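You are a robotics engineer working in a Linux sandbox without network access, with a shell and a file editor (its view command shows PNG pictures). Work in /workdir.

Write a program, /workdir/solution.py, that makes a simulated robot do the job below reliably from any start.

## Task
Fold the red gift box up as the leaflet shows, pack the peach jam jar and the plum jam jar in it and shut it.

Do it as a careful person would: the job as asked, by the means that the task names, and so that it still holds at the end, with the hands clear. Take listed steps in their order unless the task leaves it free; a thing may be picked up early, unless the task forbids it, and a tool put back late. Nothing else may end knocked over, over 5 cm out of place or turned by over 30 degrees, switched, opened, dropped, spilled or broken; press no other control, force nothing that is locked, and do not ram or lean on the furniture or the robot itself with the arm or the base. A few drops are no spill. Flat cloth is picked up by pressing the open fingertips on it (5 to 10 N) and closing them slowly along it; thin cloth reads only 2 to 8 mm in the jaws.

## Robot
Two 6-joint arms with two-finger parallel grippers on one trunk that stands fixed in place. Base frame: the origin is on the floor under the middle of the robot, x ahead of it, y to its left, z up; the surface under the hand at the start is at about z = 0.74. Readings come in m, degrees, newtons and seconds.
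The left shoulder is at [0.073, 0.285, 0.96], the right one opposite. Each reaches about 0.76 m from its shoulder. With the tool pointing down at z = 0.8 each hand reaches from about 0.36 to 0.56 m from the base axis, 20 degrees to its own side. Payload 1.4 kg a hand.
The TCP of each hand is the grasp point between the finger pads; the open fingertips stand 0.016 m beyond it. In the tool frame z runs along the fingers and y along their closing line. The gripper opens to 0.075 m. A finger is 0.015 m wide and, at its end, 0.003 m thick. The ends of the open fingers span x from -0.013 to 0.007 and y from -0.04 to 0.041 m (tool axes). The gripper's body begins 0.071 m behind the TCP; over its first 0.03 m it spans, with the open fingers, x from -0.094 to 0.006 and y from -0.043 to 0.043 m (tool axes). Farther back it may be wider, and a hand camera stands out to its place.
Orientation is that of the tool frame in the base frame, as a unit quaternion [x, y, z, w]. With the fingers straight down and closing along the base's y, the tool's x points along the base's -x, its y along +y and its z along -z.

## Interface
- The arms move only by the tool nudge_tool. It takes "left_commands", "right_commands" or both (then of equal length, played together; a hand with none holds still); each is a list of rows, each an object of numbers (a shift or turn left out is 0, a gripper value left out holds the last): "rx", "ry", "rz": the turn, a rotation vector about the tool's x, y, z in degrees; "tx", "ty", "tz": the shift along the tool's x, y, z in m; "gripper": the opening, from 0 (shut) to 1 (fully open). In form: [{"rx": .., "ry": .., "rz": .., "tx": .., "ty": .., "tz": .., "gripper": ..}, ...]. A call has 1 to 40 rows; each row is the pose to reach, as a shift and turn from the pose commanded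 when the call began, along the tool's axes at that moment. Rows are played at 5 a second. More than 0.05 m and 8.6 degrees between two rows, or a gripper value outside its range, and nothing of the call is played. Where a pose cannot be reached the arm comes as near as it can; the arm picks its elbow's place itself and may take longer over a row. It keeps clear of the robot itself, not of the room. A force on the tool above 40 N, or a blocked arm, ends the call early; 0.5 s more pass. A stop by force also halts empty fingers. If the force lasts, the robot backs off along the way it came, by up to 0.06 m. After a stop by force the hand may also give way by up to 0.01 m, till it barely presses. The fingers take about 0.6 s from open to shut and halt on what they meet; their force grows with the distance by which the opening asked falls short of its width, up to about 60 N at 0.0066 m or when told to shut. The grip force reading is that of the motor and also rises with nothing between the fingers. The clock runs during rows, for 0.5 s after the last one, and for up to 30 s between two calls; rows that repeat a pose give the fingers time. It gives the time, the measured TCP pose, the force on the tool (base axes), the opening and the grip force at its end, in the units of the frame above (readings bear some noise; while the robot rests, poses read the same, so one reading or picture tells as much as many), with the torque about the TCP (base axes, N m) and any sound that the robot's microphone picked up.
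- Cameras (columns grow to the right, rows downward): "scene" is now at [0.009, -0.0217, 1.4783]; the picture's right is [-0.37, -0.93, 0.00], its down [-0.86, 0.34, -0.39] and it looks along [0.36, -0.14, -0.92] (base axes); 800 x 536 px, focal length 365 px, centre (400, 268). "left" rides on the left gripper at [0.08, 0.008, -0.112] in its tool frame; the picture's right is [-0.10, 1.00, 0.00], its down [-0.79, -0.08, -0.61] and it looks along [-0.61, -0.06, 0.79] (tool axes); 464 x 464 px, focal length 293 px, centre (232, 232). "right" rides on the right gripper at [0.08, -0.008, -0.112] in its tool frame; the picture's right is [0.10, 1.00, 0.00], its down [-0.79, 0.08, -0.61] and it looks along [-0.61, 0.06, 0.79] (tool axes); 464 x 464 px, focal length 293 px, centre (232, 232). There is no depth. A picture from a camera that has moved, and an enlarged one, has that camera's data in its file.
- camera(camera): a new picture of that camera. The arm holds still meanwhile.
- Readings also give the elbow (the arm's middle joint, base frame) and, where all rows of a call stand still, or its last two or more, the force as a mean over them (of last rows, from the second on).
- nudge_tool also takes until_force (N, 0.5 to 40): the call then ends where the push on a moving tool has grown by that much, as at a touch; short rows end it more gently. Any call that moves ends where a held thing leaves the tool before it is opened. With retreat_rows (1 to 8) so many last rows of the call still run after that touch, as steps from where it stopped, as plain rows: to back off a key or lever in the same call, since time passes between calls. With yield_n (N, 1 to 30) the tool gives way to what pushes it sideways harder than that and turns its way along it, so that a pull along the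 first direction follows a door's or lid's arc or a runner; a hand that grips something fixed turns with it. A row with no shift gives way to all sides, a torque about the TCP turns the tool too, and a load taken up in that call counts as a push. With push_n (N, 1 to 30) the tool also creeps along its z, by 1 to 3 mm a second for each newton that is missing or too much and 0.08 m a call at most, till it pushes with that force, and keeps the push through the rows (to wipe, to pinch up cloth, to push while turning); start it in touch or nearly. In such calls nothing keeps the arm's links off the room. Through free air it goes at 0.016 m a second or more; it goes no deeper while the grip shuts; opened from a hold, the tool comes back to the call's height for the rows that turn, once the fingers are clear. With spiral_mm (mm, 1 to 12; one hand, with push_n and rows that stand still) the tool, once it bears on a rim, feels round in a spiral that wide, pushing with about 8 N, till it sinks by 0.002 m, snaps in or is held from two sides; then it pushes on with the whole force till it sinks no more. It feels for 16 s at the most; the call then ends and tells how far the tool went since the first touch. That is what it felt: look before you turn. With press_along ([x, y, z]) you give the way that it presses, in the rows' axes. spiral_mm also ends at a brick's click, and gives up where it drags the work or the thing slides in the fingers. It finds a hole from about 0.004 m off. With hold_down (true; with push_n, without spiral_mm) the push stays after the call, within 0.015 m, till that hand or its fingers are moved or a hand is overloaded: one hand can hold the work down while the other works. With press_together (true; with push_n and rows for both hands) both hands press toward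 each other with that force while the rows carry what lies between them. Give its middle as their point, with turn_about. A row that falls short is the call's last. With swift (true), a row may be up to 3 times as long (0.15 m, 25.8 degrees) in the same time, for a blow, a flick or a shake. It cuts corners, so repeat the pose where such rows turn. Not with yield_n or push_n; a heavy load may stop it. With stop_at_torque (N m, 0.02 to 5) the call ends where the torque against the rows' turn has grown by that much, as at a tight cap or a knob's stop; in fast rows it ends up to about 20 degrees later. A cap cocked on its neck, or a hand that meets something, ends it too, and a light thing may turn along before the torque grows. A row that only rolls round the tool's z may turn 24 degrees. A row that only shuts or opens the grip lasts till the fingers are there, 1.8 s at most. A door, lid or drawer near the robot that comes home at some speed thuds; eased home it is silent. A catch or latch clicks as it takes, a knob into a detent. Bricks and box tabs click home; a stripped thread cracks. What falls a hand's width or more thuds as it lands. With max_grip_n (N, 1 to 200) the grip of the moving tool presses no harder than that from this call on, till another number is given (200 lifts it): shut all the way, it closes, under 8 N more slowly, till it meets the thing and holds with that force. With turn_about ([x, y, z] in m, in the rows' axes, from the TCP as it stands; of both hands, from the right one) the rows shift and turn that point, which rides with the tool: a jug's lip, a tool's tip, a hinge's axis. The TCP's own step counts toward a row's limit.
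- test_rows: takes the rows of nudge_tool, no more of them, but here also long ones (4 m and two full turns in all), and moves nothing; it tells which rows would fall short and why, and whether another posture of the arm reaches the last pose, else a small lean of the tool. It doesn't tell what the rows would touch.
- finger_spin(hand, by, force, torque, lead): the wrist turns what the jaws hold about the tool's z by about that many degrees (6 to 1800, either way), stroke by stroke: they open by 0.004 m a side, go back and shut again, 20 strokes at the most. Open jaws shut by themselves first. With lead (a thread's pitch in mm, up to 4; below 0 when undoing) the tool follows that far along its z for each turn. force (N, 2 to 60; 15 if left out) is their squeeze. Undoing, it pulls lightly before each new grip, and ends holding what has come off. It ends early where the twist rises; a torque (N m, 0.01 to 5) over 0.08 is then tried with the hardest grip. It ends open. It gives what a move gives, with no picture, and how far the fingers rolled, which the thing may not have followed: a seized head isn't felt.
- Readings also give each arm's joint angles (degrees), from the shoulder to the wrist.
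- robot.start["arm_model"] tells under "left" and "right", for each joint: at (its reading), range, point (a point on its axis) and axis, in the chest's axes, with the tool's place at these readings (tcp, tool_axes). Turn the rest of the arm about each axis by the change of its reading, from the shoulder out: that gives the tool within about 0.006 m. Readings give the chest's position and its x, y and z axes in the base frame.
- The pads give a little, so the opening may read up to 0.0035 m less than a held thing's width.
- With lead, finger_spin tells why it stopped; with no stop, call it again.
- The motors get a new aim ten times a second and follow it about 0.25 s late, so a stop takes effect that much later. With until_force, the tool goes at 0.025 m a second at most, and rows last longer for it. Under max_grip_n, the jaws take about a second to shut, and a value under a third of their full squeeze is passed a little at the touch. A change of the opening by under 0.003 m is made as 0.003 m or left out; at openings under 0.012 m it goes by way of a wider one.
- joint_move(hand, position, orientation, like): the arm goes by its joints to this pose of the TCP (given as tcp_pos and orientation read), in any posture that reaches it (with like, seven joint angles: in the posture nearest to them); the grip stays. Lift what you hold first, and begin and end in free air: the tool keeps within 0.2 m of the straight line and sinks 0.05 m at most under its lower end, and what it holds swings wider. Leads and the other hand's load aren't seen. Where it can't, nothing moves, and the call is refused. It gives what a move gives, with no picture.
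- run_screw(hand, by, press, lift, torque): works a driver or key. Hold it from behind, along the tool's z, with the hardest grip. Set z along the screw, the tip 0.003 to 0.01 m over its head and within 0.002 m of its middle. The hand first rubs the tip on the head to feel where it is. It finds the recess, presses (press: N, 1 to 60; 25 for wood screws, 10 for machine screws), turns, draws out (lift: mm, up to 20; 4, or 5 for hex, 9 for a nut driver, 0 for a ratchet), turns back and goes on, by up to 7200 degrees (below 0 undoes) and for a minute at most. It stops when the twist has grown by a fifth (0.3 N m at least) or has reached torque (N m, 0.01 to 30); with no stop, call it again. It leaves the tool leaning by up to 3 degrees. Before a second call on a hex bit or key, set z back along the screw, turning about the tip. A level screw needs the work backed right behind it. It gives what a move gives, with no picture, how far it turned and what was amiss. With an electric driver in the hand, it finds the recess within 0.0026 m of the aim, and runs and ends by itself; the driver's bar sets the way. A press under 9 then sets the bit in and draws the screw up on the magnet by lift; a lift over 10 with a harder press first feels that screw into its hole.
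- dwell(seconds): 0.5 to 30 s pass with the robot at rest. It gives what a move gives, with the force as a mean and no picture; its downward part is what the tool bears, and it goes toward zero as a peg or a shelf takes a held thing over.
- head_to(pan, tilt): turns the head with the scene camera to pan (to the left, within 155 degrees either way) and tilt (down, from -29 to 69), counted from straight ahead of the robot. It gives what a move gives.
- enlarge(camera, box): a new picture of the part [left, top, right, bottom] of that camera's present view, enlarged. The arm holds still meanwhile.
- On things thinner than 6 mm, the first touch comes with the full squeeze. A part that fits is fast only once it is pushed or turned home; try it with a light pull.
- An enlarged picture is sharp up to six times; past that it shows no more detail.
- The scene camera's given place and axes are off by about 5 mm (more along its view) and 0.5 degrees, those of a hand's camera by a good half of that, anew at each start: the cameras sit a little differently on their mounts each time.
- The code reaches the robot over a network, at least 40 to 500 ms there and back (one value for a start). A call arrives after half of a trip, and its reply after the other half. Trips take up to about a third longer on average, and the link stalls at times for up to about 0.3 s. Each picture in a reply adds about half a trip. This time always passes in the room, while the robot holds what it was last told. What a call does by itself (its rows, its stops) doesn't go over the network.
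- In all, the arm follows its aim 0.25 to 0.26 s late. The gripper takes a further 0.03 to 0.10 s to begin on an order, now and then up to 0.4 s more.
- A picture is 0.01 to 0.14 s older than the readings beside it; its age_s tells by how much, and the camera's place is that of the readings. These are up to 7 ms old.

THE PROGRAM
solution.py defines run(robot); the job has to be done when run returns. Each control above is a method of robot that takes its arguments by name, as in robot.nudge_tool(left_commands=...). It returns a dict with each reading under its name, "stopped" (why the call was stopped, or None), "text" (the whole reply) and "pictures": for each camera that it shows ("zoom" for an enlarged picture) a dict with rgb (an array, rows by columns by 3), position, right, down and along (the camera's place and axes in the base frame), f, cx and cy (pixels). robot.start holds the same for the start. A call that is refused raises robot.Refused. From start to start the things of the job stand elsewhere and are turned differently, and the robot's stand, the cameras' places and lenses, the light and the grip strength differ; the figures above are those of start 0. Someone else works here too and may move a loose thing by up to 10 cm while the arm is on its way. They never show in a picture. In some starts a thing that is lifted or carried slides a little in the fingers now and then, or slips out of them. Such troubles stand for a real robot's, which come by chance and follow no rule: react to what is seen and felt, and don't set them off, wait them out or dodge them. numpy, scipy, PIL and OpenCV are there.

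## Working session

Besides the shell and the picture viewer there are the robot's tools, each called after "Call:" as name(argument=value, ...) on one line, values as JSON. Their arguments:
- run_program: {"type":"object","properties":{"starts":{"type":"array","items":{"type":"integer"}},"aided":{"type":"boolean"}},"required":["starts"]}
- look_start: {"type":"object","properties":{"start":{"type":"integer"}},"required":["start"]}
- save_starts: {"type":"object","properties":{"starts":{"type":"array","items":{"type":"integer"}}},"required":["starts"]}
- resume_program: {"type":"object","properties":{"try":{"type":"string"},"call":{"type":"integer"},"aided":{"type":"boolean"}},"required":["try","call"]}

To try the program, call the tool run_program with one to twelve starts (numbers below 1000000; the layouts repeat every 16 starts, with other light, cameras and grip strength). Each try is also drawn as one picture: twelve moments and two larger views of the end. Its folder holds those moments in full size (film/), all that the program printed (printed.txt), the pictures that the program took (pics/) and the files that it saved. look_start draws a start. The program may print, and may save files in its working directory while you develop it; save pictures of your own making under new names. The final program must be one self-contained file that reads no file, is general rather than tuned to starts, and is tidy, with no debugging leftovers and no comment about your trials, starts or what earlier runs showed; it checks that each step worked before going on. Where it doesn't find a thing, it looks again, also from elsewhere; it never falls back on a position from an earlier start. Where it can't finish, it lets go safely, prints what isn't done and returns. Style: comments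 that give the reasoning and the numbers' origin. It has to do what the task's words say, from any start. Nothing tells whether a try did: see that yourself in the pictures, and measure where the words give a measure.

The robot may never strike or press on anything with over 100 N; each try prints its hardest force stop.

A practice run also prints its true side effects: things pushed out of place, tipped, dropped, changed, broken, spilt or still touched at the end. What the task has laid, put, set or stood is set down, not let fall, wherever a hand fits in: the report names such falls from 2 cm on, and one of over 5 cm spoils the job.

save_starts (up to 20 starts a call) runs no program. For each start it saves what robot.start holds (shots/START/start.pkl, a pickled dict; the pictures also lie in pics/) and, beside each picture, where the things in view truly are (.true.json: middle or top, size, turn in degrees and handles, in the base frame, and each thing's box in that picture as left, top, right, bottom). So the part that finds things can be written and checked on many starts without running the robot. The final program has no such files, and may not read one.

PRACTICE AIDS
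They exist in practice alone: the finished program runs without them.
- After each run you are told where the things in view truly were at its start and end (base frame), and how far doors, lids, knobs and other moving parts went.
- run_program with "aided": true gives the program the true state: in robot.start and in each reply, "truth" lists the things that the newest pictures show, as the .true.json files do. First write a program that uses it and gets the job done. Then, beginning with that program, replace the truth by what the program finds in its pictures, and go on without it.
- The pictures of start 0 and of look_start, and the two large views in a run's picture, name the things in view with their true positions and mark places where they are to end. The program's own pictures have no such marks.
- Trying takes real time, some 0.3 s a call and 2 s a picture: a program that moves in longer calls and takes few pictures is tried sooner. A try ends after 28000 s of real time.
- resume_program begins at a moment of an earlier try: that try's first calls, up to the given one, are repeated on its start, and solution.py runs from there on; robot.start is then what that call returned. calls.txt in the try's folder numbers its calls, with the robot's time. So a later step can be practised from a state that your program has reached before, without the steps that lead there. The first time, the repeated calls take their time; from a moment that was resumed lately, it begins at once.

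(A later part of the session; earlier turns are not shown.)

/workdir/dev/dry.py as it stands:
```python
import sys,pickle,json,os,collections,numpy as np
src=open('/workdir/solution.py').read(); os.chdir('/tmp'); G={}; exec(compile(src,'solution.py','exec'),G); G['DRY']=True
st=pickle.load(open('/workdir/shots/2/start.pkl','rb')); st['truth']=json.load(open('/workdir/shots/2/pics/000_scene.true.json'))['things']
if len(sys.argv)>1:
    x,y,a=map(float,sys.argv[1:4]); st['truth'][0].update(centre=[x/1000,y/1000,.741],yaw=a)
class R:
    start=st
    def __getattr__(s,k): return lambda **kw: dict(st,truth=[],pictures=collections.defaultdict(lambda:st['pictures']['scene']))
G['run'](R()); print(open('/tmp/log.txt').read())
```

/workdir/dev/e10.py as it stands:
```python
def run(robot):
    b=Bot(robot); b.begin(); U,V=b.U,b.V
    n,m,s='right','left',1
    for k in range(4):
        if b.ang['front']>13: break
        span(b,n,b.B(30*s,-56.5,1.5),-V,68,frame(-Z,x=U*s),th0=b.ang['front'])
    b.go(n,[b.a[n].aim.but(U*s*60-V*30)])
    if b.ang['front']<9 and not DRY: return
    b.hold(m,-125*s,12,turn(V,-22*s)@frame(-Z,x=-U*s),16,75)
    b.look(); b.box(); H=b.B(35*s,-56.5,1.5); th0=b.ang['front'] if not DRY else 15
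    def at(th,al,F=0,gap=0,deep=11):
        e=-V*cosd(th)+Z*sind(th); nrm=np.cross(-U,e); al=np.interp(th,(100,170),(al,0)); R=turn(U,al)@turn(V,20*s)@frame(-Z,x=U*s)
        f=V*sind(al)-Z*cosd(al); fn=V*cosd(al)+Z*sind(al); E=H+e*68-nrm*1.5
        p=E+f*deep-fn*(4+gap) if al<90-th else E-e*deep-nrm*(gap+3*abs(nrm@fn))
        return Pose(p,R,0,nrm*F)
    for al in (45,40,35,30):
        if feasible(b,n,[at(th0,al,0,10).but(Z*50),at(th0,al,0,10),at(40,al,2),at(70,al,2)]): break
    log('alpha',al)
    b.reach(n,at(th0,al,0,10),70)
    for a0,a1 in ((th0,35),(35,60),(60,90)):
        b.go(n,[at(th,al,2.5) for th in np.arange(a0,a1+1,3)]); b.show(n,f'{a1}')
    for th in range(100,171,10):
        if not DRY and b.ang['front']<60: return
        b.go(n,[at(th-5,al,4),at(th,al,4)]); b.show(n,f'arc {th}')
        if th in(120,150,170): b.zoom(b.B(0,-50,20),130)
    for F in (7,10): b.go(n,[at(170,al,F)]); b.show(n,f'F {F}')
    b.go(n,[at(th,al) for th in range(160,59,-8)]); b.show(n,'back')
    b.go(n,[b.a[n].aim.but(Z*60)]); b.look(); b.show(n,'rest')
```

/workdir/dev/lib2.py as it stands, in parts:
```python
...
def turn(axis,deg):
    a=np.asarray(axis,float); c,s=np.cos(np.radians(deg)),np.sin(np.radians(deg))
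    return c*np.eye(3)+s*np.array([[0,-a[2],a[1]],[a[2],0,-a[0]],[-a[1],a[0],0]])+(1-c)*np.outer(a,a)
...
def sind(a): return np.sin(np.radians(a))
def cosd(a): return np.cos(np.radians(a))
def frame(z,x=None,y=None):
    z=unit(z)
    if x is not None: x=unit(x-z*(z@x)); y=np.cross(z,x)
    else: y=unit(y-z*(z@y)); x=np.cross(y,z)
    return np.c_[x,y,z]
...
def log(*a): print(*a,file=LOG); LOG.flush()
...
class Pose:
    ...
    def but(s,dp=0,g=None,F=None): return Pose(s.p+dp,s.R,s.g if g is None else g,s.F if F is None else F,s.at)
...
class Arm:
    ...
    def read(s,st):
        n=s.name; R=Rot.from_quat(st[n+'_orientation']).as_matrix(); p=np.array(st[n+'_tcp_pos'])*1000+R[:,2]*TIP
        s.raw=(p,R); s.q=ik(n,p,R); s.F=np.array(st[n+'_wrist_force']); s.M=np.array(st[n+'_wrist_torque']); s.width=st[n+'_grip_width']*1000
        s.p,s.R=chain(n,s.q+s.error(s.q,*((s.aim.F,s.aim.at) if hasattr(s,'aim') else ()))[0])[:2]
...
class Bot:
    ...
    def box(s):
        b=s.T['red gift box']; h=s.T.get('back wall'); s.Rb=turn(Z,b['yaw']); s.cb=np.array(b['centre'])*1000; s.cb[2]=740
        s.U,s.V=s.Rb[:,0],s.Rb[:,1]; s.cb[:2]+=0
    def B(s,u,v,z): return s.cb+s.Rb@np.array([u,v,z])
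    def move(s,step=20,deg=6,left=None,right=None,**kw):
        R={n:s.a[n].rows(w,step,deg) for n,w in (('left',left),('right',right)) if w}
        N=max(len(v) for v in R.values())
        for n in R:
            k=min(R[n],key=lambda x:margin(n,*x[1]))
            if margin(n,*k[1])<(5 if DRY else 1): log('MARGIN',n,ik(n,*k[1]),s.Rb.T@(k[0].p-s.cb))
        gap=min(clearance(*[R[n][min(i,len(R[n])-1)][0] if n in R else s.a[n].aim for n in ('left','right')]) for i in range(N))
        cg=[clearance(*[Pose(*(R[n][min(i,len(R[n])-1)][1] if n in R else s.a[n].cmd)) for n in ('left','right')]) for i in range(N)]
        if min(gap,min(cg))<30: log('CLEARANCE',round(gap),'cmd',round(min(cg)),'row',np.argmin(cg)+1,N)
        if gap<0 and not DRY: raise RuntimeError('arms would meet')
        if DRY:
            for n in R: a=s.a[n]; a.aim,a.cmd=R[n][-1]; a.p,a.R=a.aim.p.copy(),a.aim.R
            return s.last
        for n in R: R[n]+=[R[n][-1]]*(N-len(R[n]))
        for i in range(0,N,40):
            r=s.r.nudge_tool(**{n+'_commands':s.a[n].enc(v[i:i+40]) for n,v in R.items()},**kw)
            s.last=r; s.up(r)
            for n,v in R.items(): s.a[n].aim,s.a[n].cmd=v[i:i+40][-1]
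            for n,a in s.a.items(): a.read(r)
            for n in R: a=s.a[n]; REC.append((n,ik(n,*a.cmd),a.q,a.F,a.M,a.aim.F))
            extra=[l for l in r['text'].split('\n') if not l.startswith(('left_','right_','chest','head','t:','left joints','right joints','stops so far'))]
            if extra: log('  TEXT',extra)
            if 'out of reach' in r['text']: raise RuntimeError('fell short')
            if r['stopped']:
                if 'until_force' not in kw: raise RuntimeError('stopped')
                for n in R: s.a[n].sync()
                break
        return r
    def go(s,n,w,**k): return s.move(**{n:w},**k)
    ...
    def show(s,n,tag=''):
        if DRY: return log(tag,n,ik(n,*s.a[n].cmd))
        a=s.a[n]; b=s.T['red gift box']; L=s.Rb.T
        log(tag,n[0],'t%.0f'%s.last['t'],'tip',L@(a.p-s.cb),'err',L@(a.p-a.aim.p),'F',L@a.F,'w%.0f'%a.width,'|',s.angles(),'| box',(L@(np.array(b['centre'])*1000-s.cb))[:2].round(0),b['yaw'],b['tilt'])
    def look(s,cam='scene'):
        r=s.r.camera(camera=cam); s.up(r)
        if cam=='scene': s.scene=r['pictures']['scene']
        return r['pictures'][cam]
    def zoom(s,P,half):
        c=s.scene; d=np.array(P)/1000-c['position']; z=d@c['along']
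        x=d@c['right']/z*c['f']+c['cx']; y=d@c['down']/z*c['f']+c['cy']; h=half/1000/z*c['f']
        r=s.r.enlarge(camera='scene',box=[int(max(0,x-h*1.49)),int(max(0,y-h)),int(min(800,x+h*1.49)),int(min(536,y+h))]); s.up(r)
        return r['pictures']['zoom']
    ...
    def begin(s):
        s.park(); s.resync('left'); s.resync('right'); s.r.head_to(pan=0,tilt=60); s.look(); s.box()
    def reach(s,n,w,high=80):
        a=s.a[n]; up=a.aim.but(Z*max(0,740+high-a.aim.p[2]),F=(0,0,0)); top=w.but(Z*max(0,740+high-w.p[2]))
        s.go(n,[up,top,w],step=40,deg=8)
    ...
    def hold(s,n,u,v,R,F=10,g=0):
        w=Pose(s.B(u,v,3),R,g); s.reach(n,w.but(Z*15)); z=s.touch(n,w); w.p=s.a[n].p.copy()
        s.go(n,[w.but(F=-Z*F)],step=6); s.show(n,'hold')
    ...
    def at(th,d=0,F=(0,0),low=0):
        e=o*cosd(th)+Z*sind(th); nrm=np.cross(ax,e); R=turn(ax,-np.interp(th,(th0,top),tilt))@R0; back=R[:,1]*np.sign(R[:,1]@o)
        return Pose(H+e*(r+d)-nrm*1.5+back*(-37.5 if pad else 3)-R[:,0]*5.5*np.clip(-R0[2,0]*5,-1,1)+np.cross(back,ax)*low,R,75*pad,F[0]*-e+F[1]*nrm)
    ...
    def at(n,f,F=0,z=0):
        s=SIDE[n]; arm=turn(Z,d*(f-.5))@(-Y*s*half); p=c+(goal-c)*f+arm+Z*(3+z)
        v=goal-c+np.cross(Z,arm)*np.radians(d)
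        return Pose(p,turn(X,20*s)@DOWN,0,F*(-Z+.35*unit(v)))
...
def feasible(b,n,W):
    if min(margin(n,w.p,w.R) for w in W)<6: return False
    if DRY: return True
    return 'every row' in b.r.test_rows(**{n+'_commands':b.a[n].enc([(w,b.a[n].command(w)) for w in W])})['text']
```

```bash
cd /workdir; d=$(ls -d runs/* | tail -1); cut -c1-200 $d/log.txt
```

```text
resync left [-0.2  1.1  1.4] 4.0
resync right [ 0.5 -0.1  0.1] 4.8
pressed r t14 tip [ 27.2 -91.3   2.8] err [-2.8  0.7  1.3] F [-1.5  0.7 17.1] w75 |  | box [0. 0.] -94.0 0
gripped 8.1 r t16 tip [ 27.7 -91.6   2.9] err [-2.3 -2.2  1.3] F [ 0.2 -0.5 17.2] w70 |  | box [-1. -0.] -94.0 0
t 0 7.6 r t17 tip [ 27.7 -91.5   4.4] err [-2.3 -2.   1.4] F [-0.7 -0.6 15. ] w70 | front=2 | box [-1. -0.] -94.0 0
t 5 7.7 r t18 tip [ 28.1 -91.3   7.1] err [-1.9 -1.9  0.8] F [-1.9 -1.9 15.8] w70 | front=7 | box [-1. -0.] -94.0 0
t 10 6.4 r t19 tip [ 28.8 -91.4  10.1] err [-1.2 -2.4  0.5] F [ 0.8 -2.5 15.3] w70 | front=12 | box [-1. -0.] -94.0 0
t 15 0.0 r t20 tip [ 28.2 -86.2  11. ] err [-1.8  1.9 -1.8] F [-1.1  1.2 15.2] w53 |  | box [-1. -0.] -94.0 0
off r t25 tip [ 30.1 -80.6  47.3] err [ 0.1 -2.9 -4.1] F [ 0.8 -0.7  0.9] w75 |  | box [-1. -1.] -94.0 0
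pressed r t31 tip [ 27.5 -92.1   2.9] err [-2.5 -0.1  1.4] F [-1.5  1.6 18. ] w75 |  | box [-1. -1.] -94.0 0
gripped 13.1 r t32 tip [ 28.2 -91.3   2.9] err [-1.8 -1.8  1.3] F [ 0.6 -1.  15.8] w72 |  | box [-1. -1.] -94.0 0
t 0 12.7 r t33 tip [ 27.8 -91.2   3.9] err [-2.2 -0.7  0.9] F [-0.8 -0.3 16.5] w72 | front=2 | box [-1. -1.] -94.0 0
t 5 11.5 r t34 tip [ 28.8 -91.1   6.8] err [-1.2 -0.7  0.4] F [-0.1 -1.3 14.8] w72 | front=7 | box [-1. -1.] -94.0 0
t 10 10.6 r t35 tip [ 29.  -90.7  10. ] err [-1.  -0.8  0.2] F [ 0.3 -1.6 16.4] w72 | front=12 | box [-1. -1.] -94.0 0
t 15 9.0 r t36 tip [ 29.9 -90.3  13.3] err [-0.1 -1.3  0.2] F [-0.  -2.8 15.9] w71 | front=18 | box [-1. -1.] -94.0 0
t 20 6.5 r t37 tip [ 29.9 -89.7  16.2] err [-0.1 -1.9 -0.1] F [ 2.2 -2.9 17.2] w71 | front=23 | box [-1. -1.] -94.0 0
t 25 0.1 r t39 tip [ 29.1 -86.3  16.3] err [-0.9  0.1 -3. ] F [-1.7  0.9 16.2] w56 | front=7 | box [-1.  1.] -94.0 0
off r t43 tip [ 29.8 -70.7  54. ] err [-0.2 -1.1 -1.6] F [-0.8  2.2 -0.5] w74 | front=7 | box [-1.  3.] -94.0 0
```

```bash
cd /workdir; sed -i "s/max_grip_n=grip+k%2\*.1/max_grip_n=grip+k*2.5/; s/top=30,N=16,grip=10,d=2/top=30,N=19,grip=12,d=2.5/" dev/lib2.py
sed -i "s/for k in range(2):/for k in range(4):\n        if b.ang['front']>13: break/" dev/e10.py
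cat dev/lib2.py dev/e10.py > solution.py; python3 dev/dry.py | cut -c1-150 | grep -i "margin\|clear\|error\|alpha"
```

```text
MARGIN right [ 34.7  56.7  62.4  84.1  72.3 -58.1] [ 30.  -64.1  70. ]
MARGIN right [ 34.7  56.7  62.4  84.1  72.3 -58.1] [ 30.  -64.1  70. ]
MARGIN right [ 34.7  56.7  62.4  84.1  72.3 -58.1] [ 30.  -64.1  70. ]
CLEARANCE 36 cmd 29 row 16 18
alpha 45
```

Call:
run_program(starts=[2], aided=true)

```text
start 2: the program crashed; ended at 97 s after 58 calls; force stops 1, the hardest at 51 N; side effects: jam box front is still touched; jam box left side is still touched; picture: runs/026_start2/film.png
truly, at the start (base frame, m): red gift box middle [0.408, -0.059, 0.741], turned -94.0 degrees; peach jam jar middle [0.488, 0.273, 0.761], turned -65.0 degrees; red gift box inside top [0.412, -0.059, 0.743], turned -94.0 degrees; plum jam jar middle [0.243, -0.339, 0.761], turned -74.0 degrees; red gift box right front ear middle [0.312, -0.168, 0.741], turned to -0.0 degrees (shut 90.0, open 0.0); red gift box right wall top middle [0.397, -0.223, 0.741], turned to 0.0 degrees (shut 90.0, open 0.0); red gift box right inner wall middle [0.395, -0.26, 0.741], turned to 0.0 degrees (shut 90.0, open 0.0); red gift box right outer wall middle [0.4, -0.186, 0.741], turned to -0.0 degrees (shut 90.0, open 0.0); red gift box right back ear middle [0.489, -0.179, 0.741], turned to 0.0 degrees (shut 90.0, open 0.0); red gift box front wall middle [0.318, -0.053, 0.741], turned to 0.0 degrees (shut 90.0, open 0.0); red gift box back wall middle [0.498, -0.064, 0.741], turned to -0.0 degrees (shut 90.0, open 0.0); red gift box right lid wing middle [0.58, -0.177, 0.741], turned to 0.0 degrees (shut 90.0, open 0.0); red gift box left front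 ear middle [0.326, 0.062, 0.741], turned to -0.0 degrees (shut 90.0, open 0.0); red gift box lid middle [0.587, -0.07, 0.741], turned to -0.0 degrees (shut 90.0, open 0.0); red gift box left outer wall middle [0.416, 0.069, 0.741], turned to -0.0 degrees (shut 90.0, open 0.0); red gift box left back ear middle [0.504, 0.051, 0.741], turned to 0.0 degrees (shut 90.0, open 0.0)
truly, at the end (base frame, m): red gift box middle [0.42, -0.058, 0.742], turned -92.0 degrees; peach jam jar middle [0.488, 0.273, 0.761], turned -65.0 degrees; red gift box inside top [0.424, -0.059, 0.744], turned -92.0 degrees; plum jam jar middle [0.243, -0.339, 0.761], turned -74.0 degrees; red gift box left outer wall middle [0.424, 0.069, 0.742], turned to 0.0 degrees (shut 90.0, open 0.0); red gift box left wall top middle [0.426, 0.106, 0.743], turned to 0.2 degrees (shut 90.0, open 0.0); red gift box front wall middle [0.33, -0.055, 0.743], turned to 3.2 degrees (shut 90.0, open 0.0); red gift box left inner wall middle [0.427, 0.143, 0.743], turned to -0.0 degrees (shut 90.0, open 0.0); red gift box left back ear middle [0.513, 0.053, 0.744], turned to 0.0 degrees (shut 90.0, open 0.0); red gift box right front ear middle [0.326, -0.17, 0.743], turned to 0.5 degrees (shut 90.0, open 0.0); red gift box left front ear middle [0.335, 0.06, 0.743], turned to 0.4 degrees (shut 90.0, open 0.0); red gift box back wall middle [0.51, -0.062, 0.744], turned to -0.8 degrees (shut 90.0, open 0.0); red gift box right outer wall middle [0.415, -0.186, 0.743], turned to 0.0 degrees (shut 90.0, open 0.0); red gift box left lid wing middle [0.603, 0.042, 0.744], turned to 0.0 degrees (shut 90.0, open 0.0); red gift box right wall top middle [0.413, -0.223, 0.743], turned to 0.0 degrees (shut 90.0, open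 0.0); red gift box right inner wall middle [0.412, -0.26, 0.743], turned to -0.0 degrees (shut 90.0, open 0.0)
truly, parts that move: red gift box right front ear turns from 90 (shut) to 0 (open) degrees: -0 at the start, -0 to 0.5 on the way, 0.5 at the end; red gift box right wall top turns from 90 (shut) to 0 (open) degrees: 0 at the start, 0 to 0 on the way, 0 at the end; red gift box right inner wall turns from 90 (shut) to 0 (open) degrees: 0 at the start, 0 to 0 on the way, -0 at the end; red gift box right outer wall turns from 90 (shut) to 0 (open) degrees: -0 at the start, -0 to 0.2 on the way, 0 at the end; red gift box right back ear turns from 90 (shut) to 0 (open) degrees: 0 at the start, 0 to 0 on the way, 0 at the end; red gift box front wall turns from 90 (shut) to 0 (open) degrees: 0 at the start, -0.1 to 36.2 on the way, 3.2 at the end; red gift box back wall turns from 90 (shut) to 0 (open) degrees: -0 at the start, -0.8 to -0 on the way, -0.8 at the end; red gift box right lid wing turns from 90 (shut) to 0 (open) degrees: 0 at the start, 0 to 0 on the way, 0 at the end
Traceback (most recent call last):
  File "solution.py", line 252, in run
    b.reach(n,at(th0,al,0,10),70)
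    ~~~~~~~^^^^^^^^^^^^^^^^^^^^^^
  File "solution.py", line 167, in reach
    s.go(n,[up,top,w],step=40,deg=8)
    ~~~~^^^^^^^^^^^^^^^^^^^^^^^^^^^^
  File "solution.py", line 140, in go
    def go(s,n,w,**k): return s.move(**{n:w},**k)
                              ~~~~~~^^^^^^^^^^^^^
  File "solution.py", line 136, in move
    if 'until_force' not in kw: raise RuntimeError('stopped')
                                ^^^^^^^^^^^^^^^^^^^^^^^^^^^^^
RuntimeError: stopped
```

```bash
cd /workdir; d=$(ls -d runs/* | tail -1); cut -c1-200 $d/log.txt
```

```text
resync left [-0.2  1.1  1.4] 4.0
resync right [ 0.5 -0.1  0.1] 4.8
pressed r t15 tip [ 26.9 -91.    2.8] err [-3.1  0.4  1.4] F [-1.8 -0.  21.2] w75 |  | box [0. 0.] -94.0 0
gripped 15.5 r t16 tip [ 27.3 -90.6   2.9] err [-2.7 -1.4  1.3] F [ 0.5 -0.5 20.5] w73 |  | box [ 0. -1.] -94.0 0
t 0 14.9 r t17 tip [ 27.4 -90.3   4.1] err [-2.6  0.3  1.1] F [-1.  -0.6 18.4] w73 | front=2 | box [ 0. -1.] -94.0 0
t 5 14.9 r t18 tip [ 27.9 -90.1   7.2] err [-2.1  0.2  0.8] F [-2.4 -1.3 18.6] w73 | front=7 | box [ 0. -1.] -94.0 0
t 10 13.3 r t19 tip [ 28.6 -90.2  10.3] err [-1.4 -0.4  0.5] F [ 0.7 -2.3 18.4] w72 | front=12 | box [ 0. -1.] -94.0 0
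t 15 0.0 r t22 tip [ 26.2 -80.9   8.2] err [-3.8  8.  -4.9] F [-0.8  0.2 15.8] w33 | front=1 | box [-2. -3.] -94.0 0
off r t27 tip [ 30.5 -80.8  48.1] err [ 0.5 -2.3 -3.7] F [-0.3  0.2  0.9] w75 | front=1 | box [-1. -3.] -94.0 0
pressed r t34 tip [ 25.6 -91.4   5.1] err [-4.4  0.1  3.6] F [-0.8  4.4 22.4] w74 |  | box [-1. -3.] -94.0 0
gripped 4.8 r t35 tip [ 26.5 -95.4   4.5] err [-3.5 -6.2  3. ] F [-0.6  0.7 22.1] w56 |  | box [-1. -2.] -94.0 0
t 0 0.6 r t38 tip [ 26.  -81.8   4.4] err [-4.   0.1  1.4] F [-0.7  0.5 18.1] w20 |  | box [-2. -4.] -94.0 0
off r t43 tip [ 30.6 -83.3  39.4] err [ 0.6 -1.4 -3.6] F [ 0.3  0.2 -0.1] w75 |  | box [ 0. 12.] -93.0 0
pressed r t49 tip [ 27.1 -91.6   3.1] err [-2.9 -0.1  1.7] F [-1.1  2.4 19.7] w75 |  | box [ 0. 12.] -93.0 0
gripped 8.9 r t50 tip [ 27.2 -87.    2.9] err [-2.8  2.2  1.4] F [-0.7  1.1 19.5] w60 |  | box [-1.  9.] -93.0 0
t 0 8.5 r t51 tip [ 27.7 -86.5   4.2] err [-2.3 -2.8  1.2] F [-0.1 -0.8 18.8] w59 | front=2 | box [-1.  9.] -93.0 0
t 5 15.3 r t52 tip [ 28.5 -86.5   7.5] err [-1.5 -3.1  1.6] F [-0.5 -2.8 18.9] w59 | front=7 | box [-1.  9.] -93.0 0
t 10 15.9 r t53 tip [ 29.4 -86.2  10.4] err [-0.6 -3.1  1.8] F [ 0.5 -2.2 19.6] w59 | front=12 | box [-1.  9.] -93.0 0
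t 15 15.8 r t54 tip [ 29.8 -86.   13.5] err [-0.2 -3.5  2.1] F [ 0.4 -3.4 19.7] w59 | front=17 | box [-1.  9.] -93.0 0
t 20 22.5 r t55 tip [ 30.5 -85.3  16.8] err [ 0.5 -3.7  2.6] F [-1.2 -2.7 20.6] w59 | front=22 | box [-1.  9.] -93.0 0
t 25 22.1 r t56 tip [ 30.8 -84.3  19.9] err [ 0.8 -3.8  3.1] F [ 0.2 -2.2 19.6] w59 | front=27 | box [-1.  9.] -93.0 0
t 30 26.8 r t57 tip [ 31.5 -83.2  23.5] err [ 1.5 -4.   4.2] F [ 0.6 -2.8 20.4] w59 | front=32 | box [-1.  9.] -93.0 0
off r t62 tip [ 28.  -60.4  54.8] err [-2.  -1.2  0.8] F [ 0.  -1.5  0. ] w75 | front=8 | box [-1. 10.] -93.0 0
pressed r t69 tip [ 27.3 -90.1   4.1] err [-2.7  1.4  1.1] F [ 0.3 -1.8 19.2] w75 | front=6 | box [-1. 10.] -93.0 0
gripped 15.4 r t71 tip [ 27.1 -85.8   3.7] err [-2.9  3.2  0.7] F [ 0.1 -0.4 18.6] w63 | front=6 | box [-1.  8.] -93.0 0
t 0 15.1 r t72 tip [ 27.1 -85.3   4.1] err [-2.9  0.1  1.1] F [-0.6 -1.3 19.5] w63 | front=7 | box [-1.  8.] -93.0 0
t 5 15.0 r t72 tip [ 27.8 -85.1   6.8] err [-2.2  0.2  0.8] F [-0.1 -1.6 18.8] w63 | front=11 | box [-1.  8.] -93.0 0
t 10 15.0 r t74 tip [ 28.1 -85.4  10.1] err [-1.9 -0.4  1.1] F [ 0.3 -1.3 19.1] w63 | front=16 | box [-1.  8.] -93.0 0
t 15 16.4 r t74 tip [ 29.1 -84.9  13.1] err [-0.9 -0.6  1.2] F [ 0.5 -1.6 18.5] w63 | front=21 | box [-1.  8.] -93.0 0
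t 20 22.1 r t75 tip [ 29.8 -83.9  15.9] err [-0.2 -0.6  1.1] F [ 0.1 -1.8 20.4] w63 | front=26 | box [-1.  8.] -93.0 0
t 25 21.9 r t76 tip [ 30.3 -83.6  19. ] err [ 0.3 -1.4  1.5] F [ 0.2 -3.4 18.1] w63 | front=30 | box [-1.  8.] -93.0 0
t 30 25.9 r t77 tip [ 30.6 -82.8  22.7] err [ 0.6 -2.   2.4] F [ 1.1 -3.2 19.1] w61 | front=36 | box [-1.  8.] -93.0 0
off r t82 tip [ 28.8 -61.2  56.6] err [-1.2 -0.4  1.7] F [ 0.2 -1.1  0.6] w75 | front=10 | box [-1.  9.] -92.0 0
CLEARANCE 37 cmd 29 row 16 18
touch l t91 tip [-125.1   11.8    4.8] err [-0.1 -0.2  3.8] F [-1.4 -1.6  4.7] w75 | front=10 | box [-1.  9.] -92.0 0
hold l t94 tip [-124.4   14.5    6.6] err [0.7 2.7 1.8] F [-0.5  1.8 15.8] w75 | front=10 | box [-1.  9.] -92.0 0
alpha 35
  TEXT ['stopped in row 12 (right hand): the force on the tool passed its limit at 51 N (the readings are from after the stop); the commanded pose is now the measured one']
```

```bash
cd /workdir; sed -n '44,58p' runs/026_start2/calls.txt | tr '\n' ';'; python3 - <<'E'
s=open('dev/e10.py').read()
i=s.index("    for k in range(4):"); j=s.index("    b.hold(m")
s=s[:i]+s[j:]
s=s.replace("b.reach(n,at(th0,al,0,10),70)","w=at(th0,al,0,18,4); b.reach(n,w.but(Z*25),70); b.go(n,[w],step=5); b.show(n,'down'); b.look(n)")
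s=s.replace("b.show(n,f'{a1}')","b.show(n,f'{a1}'); b.look(n)")
s=s.replace("for a0,a1 in ((th0,35),(35,60),(60,90)):","b.go(n,[at(th0,al,0,0,7)],step=3); b.show(n,'under')\n    for a0,a1 in ((th0+3,35),(35,60),(60,90)):")
open('dev/e10.py','w').write(s)
E
cat dev/lib2.py dev/e10.py > solution.py; python3 dev/dry.py | cut -c1-150 | grep -i "margin\|clear\|error\|alpha"
```

```text
44 75.4 s nudge_tool;45 76.4 s nudge_tool;46 77.4 s nudge_tool;47 78.8 s nudge_tool;48 82.2 s nudge_tool;49 83.5 s nudge_tool;50 87.7 s nudge_tool;51 88.9 s nudge_tool;52 90.9 s nudge_tool;53 93.7 s nudge_tool;54 93.7 s camera;55 93.8 s test_rows;56 93.9 s test_rows;57 94.0 s test_rows;58 97.2 s nudge_tool;alpha 45
```

Call:
resume_program(try="026_start2", call=49, aided=true)

```text
start 2: the program crashed; ended at 106 s after 15 calls; force stops 0; side effects: jam box left side is still touched; picture: runs/027_start2/film.png
truly, at the start (base frame, m): red gift box middle [0.408, -0.059, 0.741], turned -94.0 degrees; peach jam jar middle [0.488, 0.273, 0.761], turned -65.0 degrees; red gift box inside top [0.412, -0.059, 0.743], turned -94.0 degrees; plum jam jar middle [0.243, -0.339, 0.761], turned -74.0 degrees; red gift box right front ear middle [0.312, -0.168, 0.741], turned to -0.0 degrees (shut 90.0, open 0.0); red gift box right wall top middle [0.397, -0.223, 0.741], turned to 0.0 degrees (shut 90.0, open 0.0); red gift box right inner wall middle [0.395, -0.26, 0.741], turned to 0.0 degrees (shut 90.0, open 0.0); red gift box right outer wall middle [0.4, -0.186, 0.741], turned to -0.0 degrees (shut 90.0, open 0.0); red gift box right back ear middle [0.489, -0.179, 0.741], turned to 0.0 degrees (shut 90.0, open 0.0); red gift box front wall middle [0.318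, -0.053, 0.741], turned to 0.0 degrees (shut 90.0, open 0.0); red gift box back wall middle [0.498, -0.064, 0.741], turned to -0.0 degrees (shut 90.0, open 0.0); red gift box right lid wing middle [0.58, -0.177, 0.741], turned to 0.0 degrees (shut 90.0, open 0.0); red gift box left front ear middle [0.326, 0.062, 0.741], turned to -0.0 degrees (shut 90.0, open 0.0); red gift box lid middle [0.587, -0.07, 0.741], turned to -0.0 degrees (shut 90.0, open 0.0); red gift box left outer wall middle [0.416, 0.069, 0.741], turned to -0.0 degrees (shut 90.0, open 0.0); red gift box left back ear middle [0.504, 0.051, 0.741], turned to 0.0 degrees (shut 90.0, open 0.0)
truly, at the end (base frame, m): red gift box middle [0.417, -0.059, 0.742], turned -92.0 degrees; peach jam jar middle [0.488, 0.273, 0.761], turned -65.0 degrees; red gift box inside top [0.421, -0.059, 0.743], turned -92.0 degrees; red gift box left outer wall middle [0.423, 0.069, 0.741], turned to -0.0 degrees (shut 90.0, open 0.0); red gift box left wall top middle [0.424, 0.106, 0.741], turned to 0.2 degrees (shut 90.0, open 0.0); red gift box front wall middle [0.328, -0.055, 0.747], turned to 9.5 degrees (shut 90.0, open 0.0); red gift box left inner wall middle [0.426, 0.143, 0.742], turned to -0.0 degrees (shut 90.0, open 0.0); red gift box left back ear middle [0.511, 0.052, 0.742], turned to 0.0 degrees (shut 90.0, open 0.0); red gift box right front ear middle [0.324, -0.17, 0.747], turned to 0.0 degrees (shut 90.0, open 0.0); red gift box left front ear middle [0.334, 0.06, 0.747], turned to 0.0 degrees (shut 90.0, open 0.0); red gift box back wall middle [0.508, -0.063, 0.741], turned to -0.0 degrees (shut 90.0, open 0.0); red gift box right outer wall middle [0.412, -0.186, 0.742], turned to 0.1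 degrees (shut 90.0, open 0.0); red gift box left lid wing middle [0.601, 0.041, 0.742], turned to 0.0 degrees (shut 90.0, open 0.0); red gift box right wall top middle [0.41, -0.224, 0.742], turned to 0.0 degrees (shut 90.0, open 0.0); red gift box lid middle [0.597, -0.067, 0.742], turned to 0.1 degrees (shut 90.0, open 0.0); red gift box right inner wall middle [0.409, -0.26, 0.742], turned to -0.0 degrees (shut 90.0, open 0.0)
truly, parts that move: red gift box right front ear turns from 90 (shut) to 0 (open) degrees: -0 at the start, -0 to 0.1 on the way, 0 at the end; red gift box right wall top turns from 90 (shut) to 0 (open) degrees: 0 at the start, 0 to 0 on the way, 0 at the end; red gift box right inner wall turns from 90 (shut) to 0 (open) degrees: 0 at the start, 0 to 0 on the way, -0 at the end; red gift box right outer wall turns from 90 (shut) to 0 (open) degrees: -0 at the start, -0 to 0.2 on the way, 0.1 at the end; red gift box right back ear turns from 90 (shut) to 0 (open) degrees: 0 at the start, 0 to 0 on the way, 0 at the end; red gift box front wall turns from 90 (shut) to 0 (open) degrees: 0 at the start, -0.1 to 36.2 on the way, 9.5 at the end; red gift box back wall turns from 90 (shut) to 0 (open) degrees: -0 at the start, -0.8 to -0 on the way, -0 at the end; red gift box right lid wing turns from 90 (shut) to 0 (open) degrees: 0 at the start, 0 to 0 on the way, 0 at the end
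Traceback (most recent call last):
  File "solution.py", line 247, in run
    w=at(th0,al,0,18,4); b.reach(n,w.but(Z*25),70); b.go(n,[w],step=5); b.show(n,'down'); b.look(n)
                                                    ~~~~^^^^^^^^^^^^^^
  File "solution.py", line 140, in go
    def go(s,n,w,**k): return s.move(**{n:w},**k)
                              ~~~~~~^^^^^^^^^^^^^
  File "solution.py", line 134, in move
    if 'out of reach' in r['text']: raise RuntimeError('fell short')
                                    ^^^^^^^^^^^^^^^^^^^^^^^^^^^^^^^^
RuntimeError: fell short
```

```bash
cd /workdir; d=$(ls -d runs/* | tail -1); cut -c1-200 $d/log.txt
```

```text
resync left [-0.1  0.3  0.2] 88.3
resync right [0.5 0.7 0.5] 89.1
touch l t98 tip [-126.2   12.1    5.1] err [-1.2  0.1  4.1] F [-0.2 -0.2  3. ] w75 | front=10 | box [0. 0.] -92.0 0
hold l t100 tip [-126.3   15.     6.5] err [-0.2  2.9  1.4] F [-0.2 -0.  16.9] w75 | front=10 | box [0. 0.] -92.0 0
alpha 35
  TEXT ["right hand out of reach, approached as far as the arm can: row 5 (row 5: the arm would meet the robot's body; short by 0.006 m and 0.0 degrees)"]
```

```bash
cd /workdir; python3 - <<'E'
s=open('dev/e10.py').read()
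s=s.replace("turn(V,20*s)@frame(-Z,x=U*s)","turn(V,np.interp(th,(60,120),(lean,20))*s)@frame(-Z,x=U*s)")
s=s.replace("for al in (45,40,35,30):","for al,lean in ((40,36),(40,10),(35,36),(35,10),(32,36),(32,10),(29,30),(26,20)):").replace("at(th0,al,0,10).but(Z*50),at(th0,al,0,10),","at(th0,al,0,16,4).but(Z*50),at(th0,al,0,16,4),").replace("at(th0,al,0,18,4)","at(th0,al,0,14,4)").replace("log('alpha',al)","log('alpha',al,lean)")
open('dev/e10.py','w').write(s)
E
cat dev/lib2.py dev/e10.py > solution.py; python3 dev/dry.py | cut -c1-150 | grep -i "margin\|clear\|error\|alpha"
```

```text
alpha 40 10
```

Call:
resume_program(try="026_start2", call=49, aided=true)

```text
start 2: the program ran to its end; ended at 116 s after 23 calls; force stops 0; side effects: jam box left side is still touched; jam box front is still touched; picture: runs/028_start2/film.png
truly, at the start (base frame, m): red gift box middle [0.408, -0.059, 0.741], turned -94.0 degrees; peach jam jar middle [0.488, 0.273, 0.761], turned -65.0 degrees; red gift box inside top [0.412, -0.059, 0.743], turned -94.0 degrees; plum jam jar middle [0.243, -0.339, 0.761], turned -74.0 degrees; red gift box right front ear middle [0.312, -0.168, 0.741], turned to -0.0 degrees (shut 90.0, open 0.0); red gift box right wall top middle [0.397, -0.223, 0.741], turned to 0.0 degrees (shut 90.0, open 0.0); red gift box right inner wall middle [0.395, -0.26, 0.741], turned to 0.0 degrees (shut 90.0, open 0.0); red gift box right outer wall middle [0.4, -0.186, 0.741], turned to -0.0 degrees (shut 90.0, open 0.0); red gift box right back ear middle [0.489, -0.179, 0.741], turned to 0.0 degrees (shut 90.0, open 0.0); red gift box front wall middle [0.318, -0.053, 0.741], turned to 0.0 degrees (shut 90.0, open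 0.0); red gift box back wall middle [0.498, -0.064, 0.741], turned to -0.0 degrees (shut 90.0, open 0.0); red gift box right lid wing middle [0.58, -0.177, 0.741], turned to 0.0 degrees (shut 90.0, open 0.0); red gift box left front ear middle [0.326, 0.062, 0.741], turned to -0.0 degrees (shut 90.0, open 0.0); red gift box lid middle [0.587, -0.07, 0.741], turned to -0.0 degrees (shut 90.0, open 0.0); red gift box left outer wall middle [0.416, 0.069, 0.741], turned to -0.0 degrees (shut 90.0, open 0.0); red gift box left back ear middle [0.504, 0.051, 0.741], turned to 0.0 degrees (shut 90.0, open 0.0)
truly, at the end (base frame, m): red gift box middle [0.444, -0.051, 0.747], turned -82.0 degrees; peach jam jar middle [0.488, 0.273, 0.761], turned -65.0 degrees; red gift box inside top [0.448, -0.051, 0.749], turned -82.0 degrees; plum jam jar middle [0.243, -0.339, 0.761], turned -74.0 degrees; red gift box left outer wall middle [0.428, 0.075, 0.741], turned to 3.6 degrees (shut 90.0, open 0.0); red gift box left wall top middle [0.423, 0.112, 0.741], turned to 0.2 degrees (shut 90.0, open 0.0); red gift box front wall middle [0.361, -0.061, 0.767], turned to 35.6 degrees (shut 90.0, open 0.0); red gift box left inner wall middle [0.418, 0.148, 0.742], turned to -0.0 degrees (shut 90.0, open 0.0); red gift box left back ear middle [0.517, 0.074, 0.744], turned to 3.1 degrees (shut 90.0, open 0.0); red gift box right front ear middle [0.377, -0.175, 0.774], turned to 0.0 degrees (shut 90.0, open 0.0); red gift box left front ear middle [0.347, 0.053, 0.759], turned to 1.3 degrees (shut 90.0, open 0.0); red gift box back wall middle [0.534, -0.039, 0.75], turned to 3.7 degrees (shut 90.0, open 0.0); red gift box right outer wall middle [0.461, -0.178, 0.756], turned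 to -0.0 degrees (shut 90.0, open 0.0); red gift box left lid wing middle [0.607, 0.079, 0.752], turned to 1.4 degrees (shut 90.0, open 0.0); red gift box right wall top middle [0.466, -0.215, 0.758], turned to 0.0 degrees (shut 90.0, open 0.0); red gift box right inner wall middle [0.471, -0.251, 0.76], turned to -0.0 degrees (shut 90.0, open 0.0)
truly, parts that move: red gift box right front ear turns from 90 (shut) to 0 (open) degrees: -0 at the start, -0 to -0 on the way, 0 at the end; red gift box right wall top turns from 90 (shut) to 0 (open) degrees: 0 at the start, 0 to 0 on the way, 0 at the end; red gift box right inner wall turns from 90 (shut) to 0 (open) degrees: 0 at the start, 0 to 0 on the way, -0 at the end; red gift box right outer wall turns from 90 (shut) to 0 (open) degrees: -0 at the start, -0 to 0.1 on the way, -0 at the end; red gift box right back ear turns from 90 (shut) to 0 (open) degrees: 0 at the start, 0 to 0 on the way, 0 at the end; red gift box front wall turns from 90 (shut) to 0 (open) degrees: 0 at the start, 0 to 35.6 on the way, 35.6 at the end; red gift box back wall turns from 90 (shut) to 0 (open) degrees: -0 at the start, -0 to 3.7 on the way, 3.7 at the end; red gift box right lid wing turns from 90 (shut) to 0 (open) degrees: 0 at the start, 0 to 0 on the way, 0 at the end
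```

```bash
cd /workdir; d=$(ls -d runs/* | tail -1); cut -c1-200 $d/log.txt
```

```text
resync left [-0.1  0.3  0.2] 88.3
resync right [0.5 0.7 0.5] 89.1
touch l t98 tip [-126.6   12.2    5. ] err [-1.6  0.2  4. ] F [-0.6 -0.2  3.5] w75 | front=10 | box [0. 0.] -92.0 0
hold l t100 tip [-126.    15.5    6.9] err [0.5 3.3 1.9] F [ 0.1  0.5 16.4] w75 | front=10 | box [0. 0.] -92.0 0
alpha 32 36
down r t107 tip [  35.3 -136.4    4.2] err [0.3 0.6 5.9] F [ 4.7 -6.6 12.1] w0 | front=10 | box [0. 0.] -92.0 0
under r t108 tip [  36.7 -135.2    4.1] err [  1.7 -11.7   0.9] F [  6.6 -10.6  12.4] w0 | front=10 | box [0. 0.] -92.0 0
35 r t111 tip [  35.8 -119.6   21.6] err [ 0.8 -8.  -4.7] F [-0.6 -3.6 -1.3] w0 | front=23 | box [-1.  3.] -92.0 0
60 r t113 tip [  39.9 -103.7   38.2] err [  4.9 -14.   -9.9] F [ 0.4 -4.5 -1.1] w0 | bearL=3 front=33 outerL=3 wingL=2 | box [-2. 12.] -88.0 3
90 r t116 tip [ 45.6 -82.1  41.8] err [ 10.6 -21.6 -16.7] F [ 2.2 -4.9 -0.2] w0 | back=4 bearL=3 fearL=1 front=36 outerL=4 wingL=1 | box [-9. 27.] -82.0 4
```

```bash
cd /workdir; cat > dev/e10.py <<'E'
def run(robot):
    b=Bot(robot); b.begin(); U,V=b.U,b.V
    n,m,s='right','left',1
    b.hold(m,20*s,46,turn(V,-32*s)@frame(-Z,x=-V),16)
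    b.look(); b.box(); H=b.B(20*s,-56.5,1.5); th0=b.ang['front'] if not DRY else 10
    def at(th,al,F=0,gap=0,deep=11,C=0):
        e=-V*cosd(th)+Z*sind(th); nrm=np.cross(-U,e); al=np.interp(th,(100,170),(al,0)); R=turn(U,al)@turn(V,lean*s)@frame(-Z,x=U*s)
        f=V*sind(al)-Z*cosd(al); fn=V*cosd(al)+Z*sind(al); E=H+e*68-nrm*1.5
        p=E+f*deep-fn*(4+gap) if al<90-th else E-e*deep-nrm*(gap+3*abs(nrm@fn))
        p[2]=max(p[2],741+5.5*abs(R[2,0])+3*abs(R[2,1]))
        return Pose(p,R,0,nrm*F-e*C)
    for al,lean in ((32,36),(29,30),(26,25),(20,25)):
        if feasible(b,n,[at(th0,al,0,16,4).but(Z*50),at(th0,al,0,16,4),at(40,al,2),at(70,al,2)]): break
    log('alpha',al,lean)
    w=at(th0,al,0,14,4); b.reach(n,w.but(Z*25),70); b.go(n,[w],step=5); b.show(n,'down')
    b.go(n,[at(th0,al,0,0,7)],step=3); b.show(n,'under')
    for a0,a1 in ((th0+3,35),(35,60),(60,90)):
        b.go(n,[at(th,al,2+th/50,C=max(0,3-th/20)) for th in np.arange(a0,a1+1,3)]); b.show(n,f'{a1}')
    for th in range(100,171,10):
        if not DRY and b.ang['front']<60: return
        b.go(n,[at(th-5,al,5),at(th,al,5)]); b.show(n,f'arc {th}')
        if th in(120,150,170): b.zoom(b.B(0,-50,20),130)
    for F in (8,12): b.go(n,[at(170,al,F)]); b.show(n,f'F {F}')
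    b.go(n,[at(th,al) for th in range(160,59,-8)]); b.show(n,'back')
    b.go(n,[b.a[n].aim.but(Z*60)]); b.look(); b.show(n,'rest')
E
cat dev/lib2.py dev/e10.py > solution.py; python3 dev/dry.py 417 -59 -92| cut -c1-150 | grep -i "margin\|clear\|error\|alpha"
```

```text
alpha 32 36
CLEARANCE 27 cmd 71 row 1 2
CLEARANCE 25 cmd 64 row 2 2
CLEARANCE 24 cmd 56 row 2 2
CLEARANCE 18 cmd 48 row 2 2
CLEARANCE 14 cmd 43 row 2 2
CLEARANCE 13 cmd 38 row 2 2
CLEARANCE -2 cmd 34 row 2 2
CLEARANCE -2 cmd 35 row 1 1
CLEARANCE -2 cmd 39 row 1 1
CLEARANCE 4 cmd 34 row 3 15
```

```bash
cd /workdir; sed -i "s/if gap<0 and not DRY/if gap<-10 and not DRY/" dev/lib2.py; cat dev/lib2.py dev/e10.py > solution.py
```

```text
(no output)
```

Call:
resume_program(try="026_start2", call=49, aided=true)

```text
start 2: the program ran to its end; ended at 132 s after 33 calls; force stops 0; side effects: jam box is still touched; picture: runs/029_start2/film.png
truly, at the start (base frame, m): red gift box middle [0.408, -0.059, 0.741], turned -94.0 degrees; peach jam jar middle [0.488, 0.273, 0.761], turned -65.0 degrees; red gift box inside top [0.412, -0.059, 0.743], turned -94.0 degrees; plum jam jar middle [0.243, -0.339, 0.761], turned -74.0 degrees; red gift box right front ear middle [0.312, -0.168, 0.741], turned to -0.0 degrees (shut 90.0, open 0.0); red gift box right wall top middle [0.397, -0.223, 0.741], turned to 0.0 degrees (shut 90.0, open 0.0); red gift box right inner wall middle [0.395, -0.26, 0.741], turned to 0.0 degrees (shut 90.0, open 0.0); red gift box right outer wall middle [0.4, -0.186, 0.741], turned to -0.0 degrees (shut 90.0, open 0.0); red gift box right back ear middle [0.489, -0.179, 0.741], turned to 0.0 degrees (shut 90.0, open 0.0); red gift box front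 wall middle [0.318, -0.053, 0.741], turned to 0.0 degrees (shut 90.0, open 0.0); red gift box back wall middle [0.498, -0.064, 0.741], turned to -0.0 degrees (shut 90.0, open 0.0); red gift box right lid wing middle [0.58, -0.177, 0.741], turned to 0.0 degrees (shut 90.0, open 0.0); red gift box left front ear middle [0.326, 0.062, 0.741], turned to -0.0 degrees (shut 90.0, open 0.0); red gift box lid middle [0.587, -0.07, 0.741], turned to -0.0 degrees (shut 90.0, open 0.0); red gift box left outer wall middle [0.416, 0.069, 0.741], turned to -0.0 degrees (shut 90.0, open 0.0); red gift box left back ear middle [0.504, 0.051, 0.741], turned to 0.0 degrees (shut 90.0, open 0.0)
truly, at the end (base frame, m): red gift box middle [0.427, -0.057, 0.741], turned -92.0 degrees; peach jam jar middle [0.488, 0.273, 0.761], turned -65.0 degrees; red gift box inside top [0.431, -0.057, 0.743], turned -92.0 degrees; plum jam jar middle [0.243, -0.339, 0.761], turned -74.0 degrees; red gift box back wall middle [0.518, -0.06, 0.741], turned to -0.0 degrees (shut 90.0, open 0.0); red gift box front wall middle [0.369, -0.054, 0.775], turned to 87.6 degrees (shut 90.0, open 0.0); red gift box right back ear middle [0.512, -0.175, 0.742], turned to 0.0 degrees (shut 90.0, open 0.0); red gift box right front ear middle [0.351, -0.164, 0.774], turned to -34.5 degrees (shut 90.0, open 0.0); red gift box right outer wall middle [0.422, -0.184, 0.741], turned to -0.0 degrees (shut 90.0, open 0.0); red gift box left back ear middle [0.521, 0.055, 0.742], turned to 0.1 degrees (shut 90.0, open 0.0); red gift box lid middle [0.607, -0.064, 0.742], turned to 0.0 degrees (shut 90.0, open 0.0); red gift box left outer wall middle [0.432, 0.071, 0.742], turned to 0.0 degrees (shut 90.0, open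 0.0); red gift box right wall top middle [0.421, -0.221, 0.742], turned to 0.0 degrees (shut 90.0, open 0.0); red gift box right lid wing middle [0.602, -0.171, 0.742], turned to 0.0 degrees (shut 90.0, open 0.0); red gift box left front ear middle [0.36, 0.057, 0.774], turned to -34.5 degrees (shut 90.0, open 0.0); red gift box left lid wing middle [0.611, 0.043, 0.742], turned to 0.0 degrees (shut 90.0, open 0.0)
truly, parts that move: red gift box right front ear turns from 90 (shut) to 0 (open) degrees: -0 at the start, -72.3 to -0 on the way, -34.5 at the end; red gift box right wall top turns from 90 (shut) to 0 (open) degrees: 0 at the start, 0 to 0 on the way, 0 at the end; red gift box right inner wall turns from 90 (shut) to 0 (open) degrees: 0 at the start, 0 to 0 on the way, -0 at the end; red gift box right outer wall turns from 90 (shut) to 0 (open) degrees: -0 at the start, -0 to 0.4 on the way, -0 at the end; red gift box right back ear turns from 90 (shut) to 0 (open) degrees: 0 at the start, 0 to 0 on the way, 0 at the end; red gift box front wall turns from 90 (shut) to 0 (open) degrees: 0 at the start, 0 to 159.8 on the way, 87.6 at the end; red gift box back wall turns from 90 (shut) to 0 (open) degrees: -0 at the start, -0 to 1.5 on the way, -0 at the end; red gift box right lid wing turns from 90 (shut) to 0 (open) degrees: 0 at the start, 0 to 0 on the way, 0 at the end
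```

```bash
cd /workdir; d=$(ls -d runs/* | tail -1); grep -v CLEAR $d/log.txt | cut -c1-200
```

```text
resync left [-0.1  0.3  0.2] 88.3
resync right [0.5 0.7 0.5] 89.1
touch l t98 tip [18.5 45.9  3.4] err [-1.5 -0.1  2.4] F [-1.2 -1.   2.2] w0 | front=10 | box [0. 0.] -92.0 0
hold l t102 tip [18.8 49.9  5.9] err [0.3 4.  2.6] F [ 0.5  0.7 16.5] w0 | front=10 | box [0. 0.] -92.0 0
alpha 32 36
down r t108 tip [  21.8 -137.     5.3] err [ 1.8 -0.1 -0. ] F [-0.3  0.4  0.7] w0 | front=10 | box [0. 0.] -92.0 0
under r t110 tip [  21.5 -126.4    4.5] err [ 1.5 -2.9 -0.8] F [ 0.8 -1.2  2.2] w0 | front=10 | box [0. 0.] -92.0 0
35 r t112 tip [  24.5 -122.6   18.6] err [  4.5 -11.   -7.7] F [ 0.6 -4.8  1.1] w0 | front=23 | box [0. 0.] -92.0 0
60 r t115 tip [  22.9 -103.6   38.2] err [  2.9 -13.9  -9.9] F [ 1.3 -6.4 -1.3] w0 | back=2 front=38 | box [-2. 10.] -92.0 1
90 r t118 tip [ 22.7 -58.9  58.7] err [2.7 1.7 0.2] F [ 0.4 -3.3 -1.7] w0 | front=86 | box [-2. 10.] -92.0 0
arc 100 r t118 tip [ 23.2 -47.3  58.3] err [3.2 2.9 0. ] F [ 0.1 -4.3 -0.9] w0 | front=98 | box [-2. 10.] -92.0 0
arc 110 r t120 tip [ 23.1 -37.8  56.3] err [3.1 2.5 0.1] F [-0.3 -4.5  0.9] w0 | front=108 | box [-2. 10.] -92.0 0
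arc 120 r t120 tip [ 23.  -27.7  52.7] err [3.  3.1 0.2] F [-0.4 -2.9  0.1] w0 | front=119 | box [-2. 10.] -92.0 0
arc 130 r t122 tip [ 22.4 -18.7  47.8] err [2.4 3.5 0.7] F [-0.  -2.7  0.6] w0 | front=129 | box [-2. 10.] -92.0 0
arc 140 r t122 tip [ 22.6 -12.6  43.1] err [2.6 2.  2.8] F [ 0.6 -4.3  3.4] w0 | fearL=-3 fearR=-3 front=136 | box [-2. 10.] -92.0 0
arc 150 r t123 tip [21.9 -8.3 39.2] err [1.9 0.1 7. ] F [ 2.2 -5.2  9.3] w0 | fearL=-13 fearR=-13 front=142 | box [-2. 10.] -92.0 0
arc 160 r t124 tip [19.8 -5.5 36.3] err [-0.2 -1.8 13.1] F [ 2.7 -5.2 10. ] w0 | fearL=-23 fearR=-23 front=145 | box [-2. 10.] -92.0 0
arc 170 r t126 tip [16.4 -4.1 33.3] err [-3.6 -3.4 19.9] F [ 4.  -4.  13.4] w0 | fearL=-32 fearR=-32 front=148 | box [-2. 10.] -92.0 0
F 8 r t126 tip [15.7 -4.5 29.4] err [-4.3 -3.8 16. ] F [ 0.7 -3.6 12.7] w0 | fearL=-46 fearR=-46 front=152 | box [-2. 10.] -92.0 0
F 12 r t127 tip [15.5 -2.5 22.9] err [-4.5 -1.8  9.5] F [ 0.7 -2.5 14.6] w0 | fearL=-72 fearR=-72 front=160 | box [-2. 10.] -92.0 0
back r t131 tip [ 20.5 -84.9  50.5] err [ 0.5  0.6 -0.3] F [-0.3 -0.2  0.8] w0 | fearL=-34 fearR=-34 front=88 | box [-2. 10.] -92.0 0
rest r t132 tip [ 19.9 -85.8 109.1] err [-0.1 -0.3 -1.7] F [ 0.   0.  -1.2] w0 | fearL=-34 fearR=-34 front=88 | box [-2. 10.] -92.0 0
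```

```bash
cd /workdir
cat dev/top.py
```

```text
import pickle, numpy as np, cv2
tiles=[]
S=330
for s in range(16):
    c=pickle.load(open(f'shots/{s}/start.pkl','rb'))['pictures']['scene']
    y,x=np.meshgrid(np.arange(.75*S,-.75*S,-1)/S, np.arange(.95*S,0.05*S,-1)/S)
    P=np.stack([x,y,0*x+.74],-1)-c['position']
    z=P@c['along']; mx=(P@c['right'])/z*c['f']+c['cx']; my=(P@c['down'])/z*c['f']+c['cy']
    im=cv2.remap(np.ascontiguousarray(c['rgb'][...,::-1]),mx.astype('f4'),my.astype('f4'),cv2.INTER_LINEAR)
    for X in np.arange(.1,.95,.1):
        r=int((.95-X)*S); im[r,::4]=(255,255,0); cv2.putText(im,f'{X:.1f}',(0,r),0,.4,(0,255,255))
    for Y in np.arange(-.6,.61,.2): im[::4,int((.75-Y)*S)]=(255,255,0)
    cv2.putText(im,str(s),(30,20),0,.7,(0,0,255),2)
    tiles.append(im)
cv2.imwrite('pics/m.png',np.vstack([np.hstack(tiles[i*4:i*4+4]) for i in range(4)]))
```

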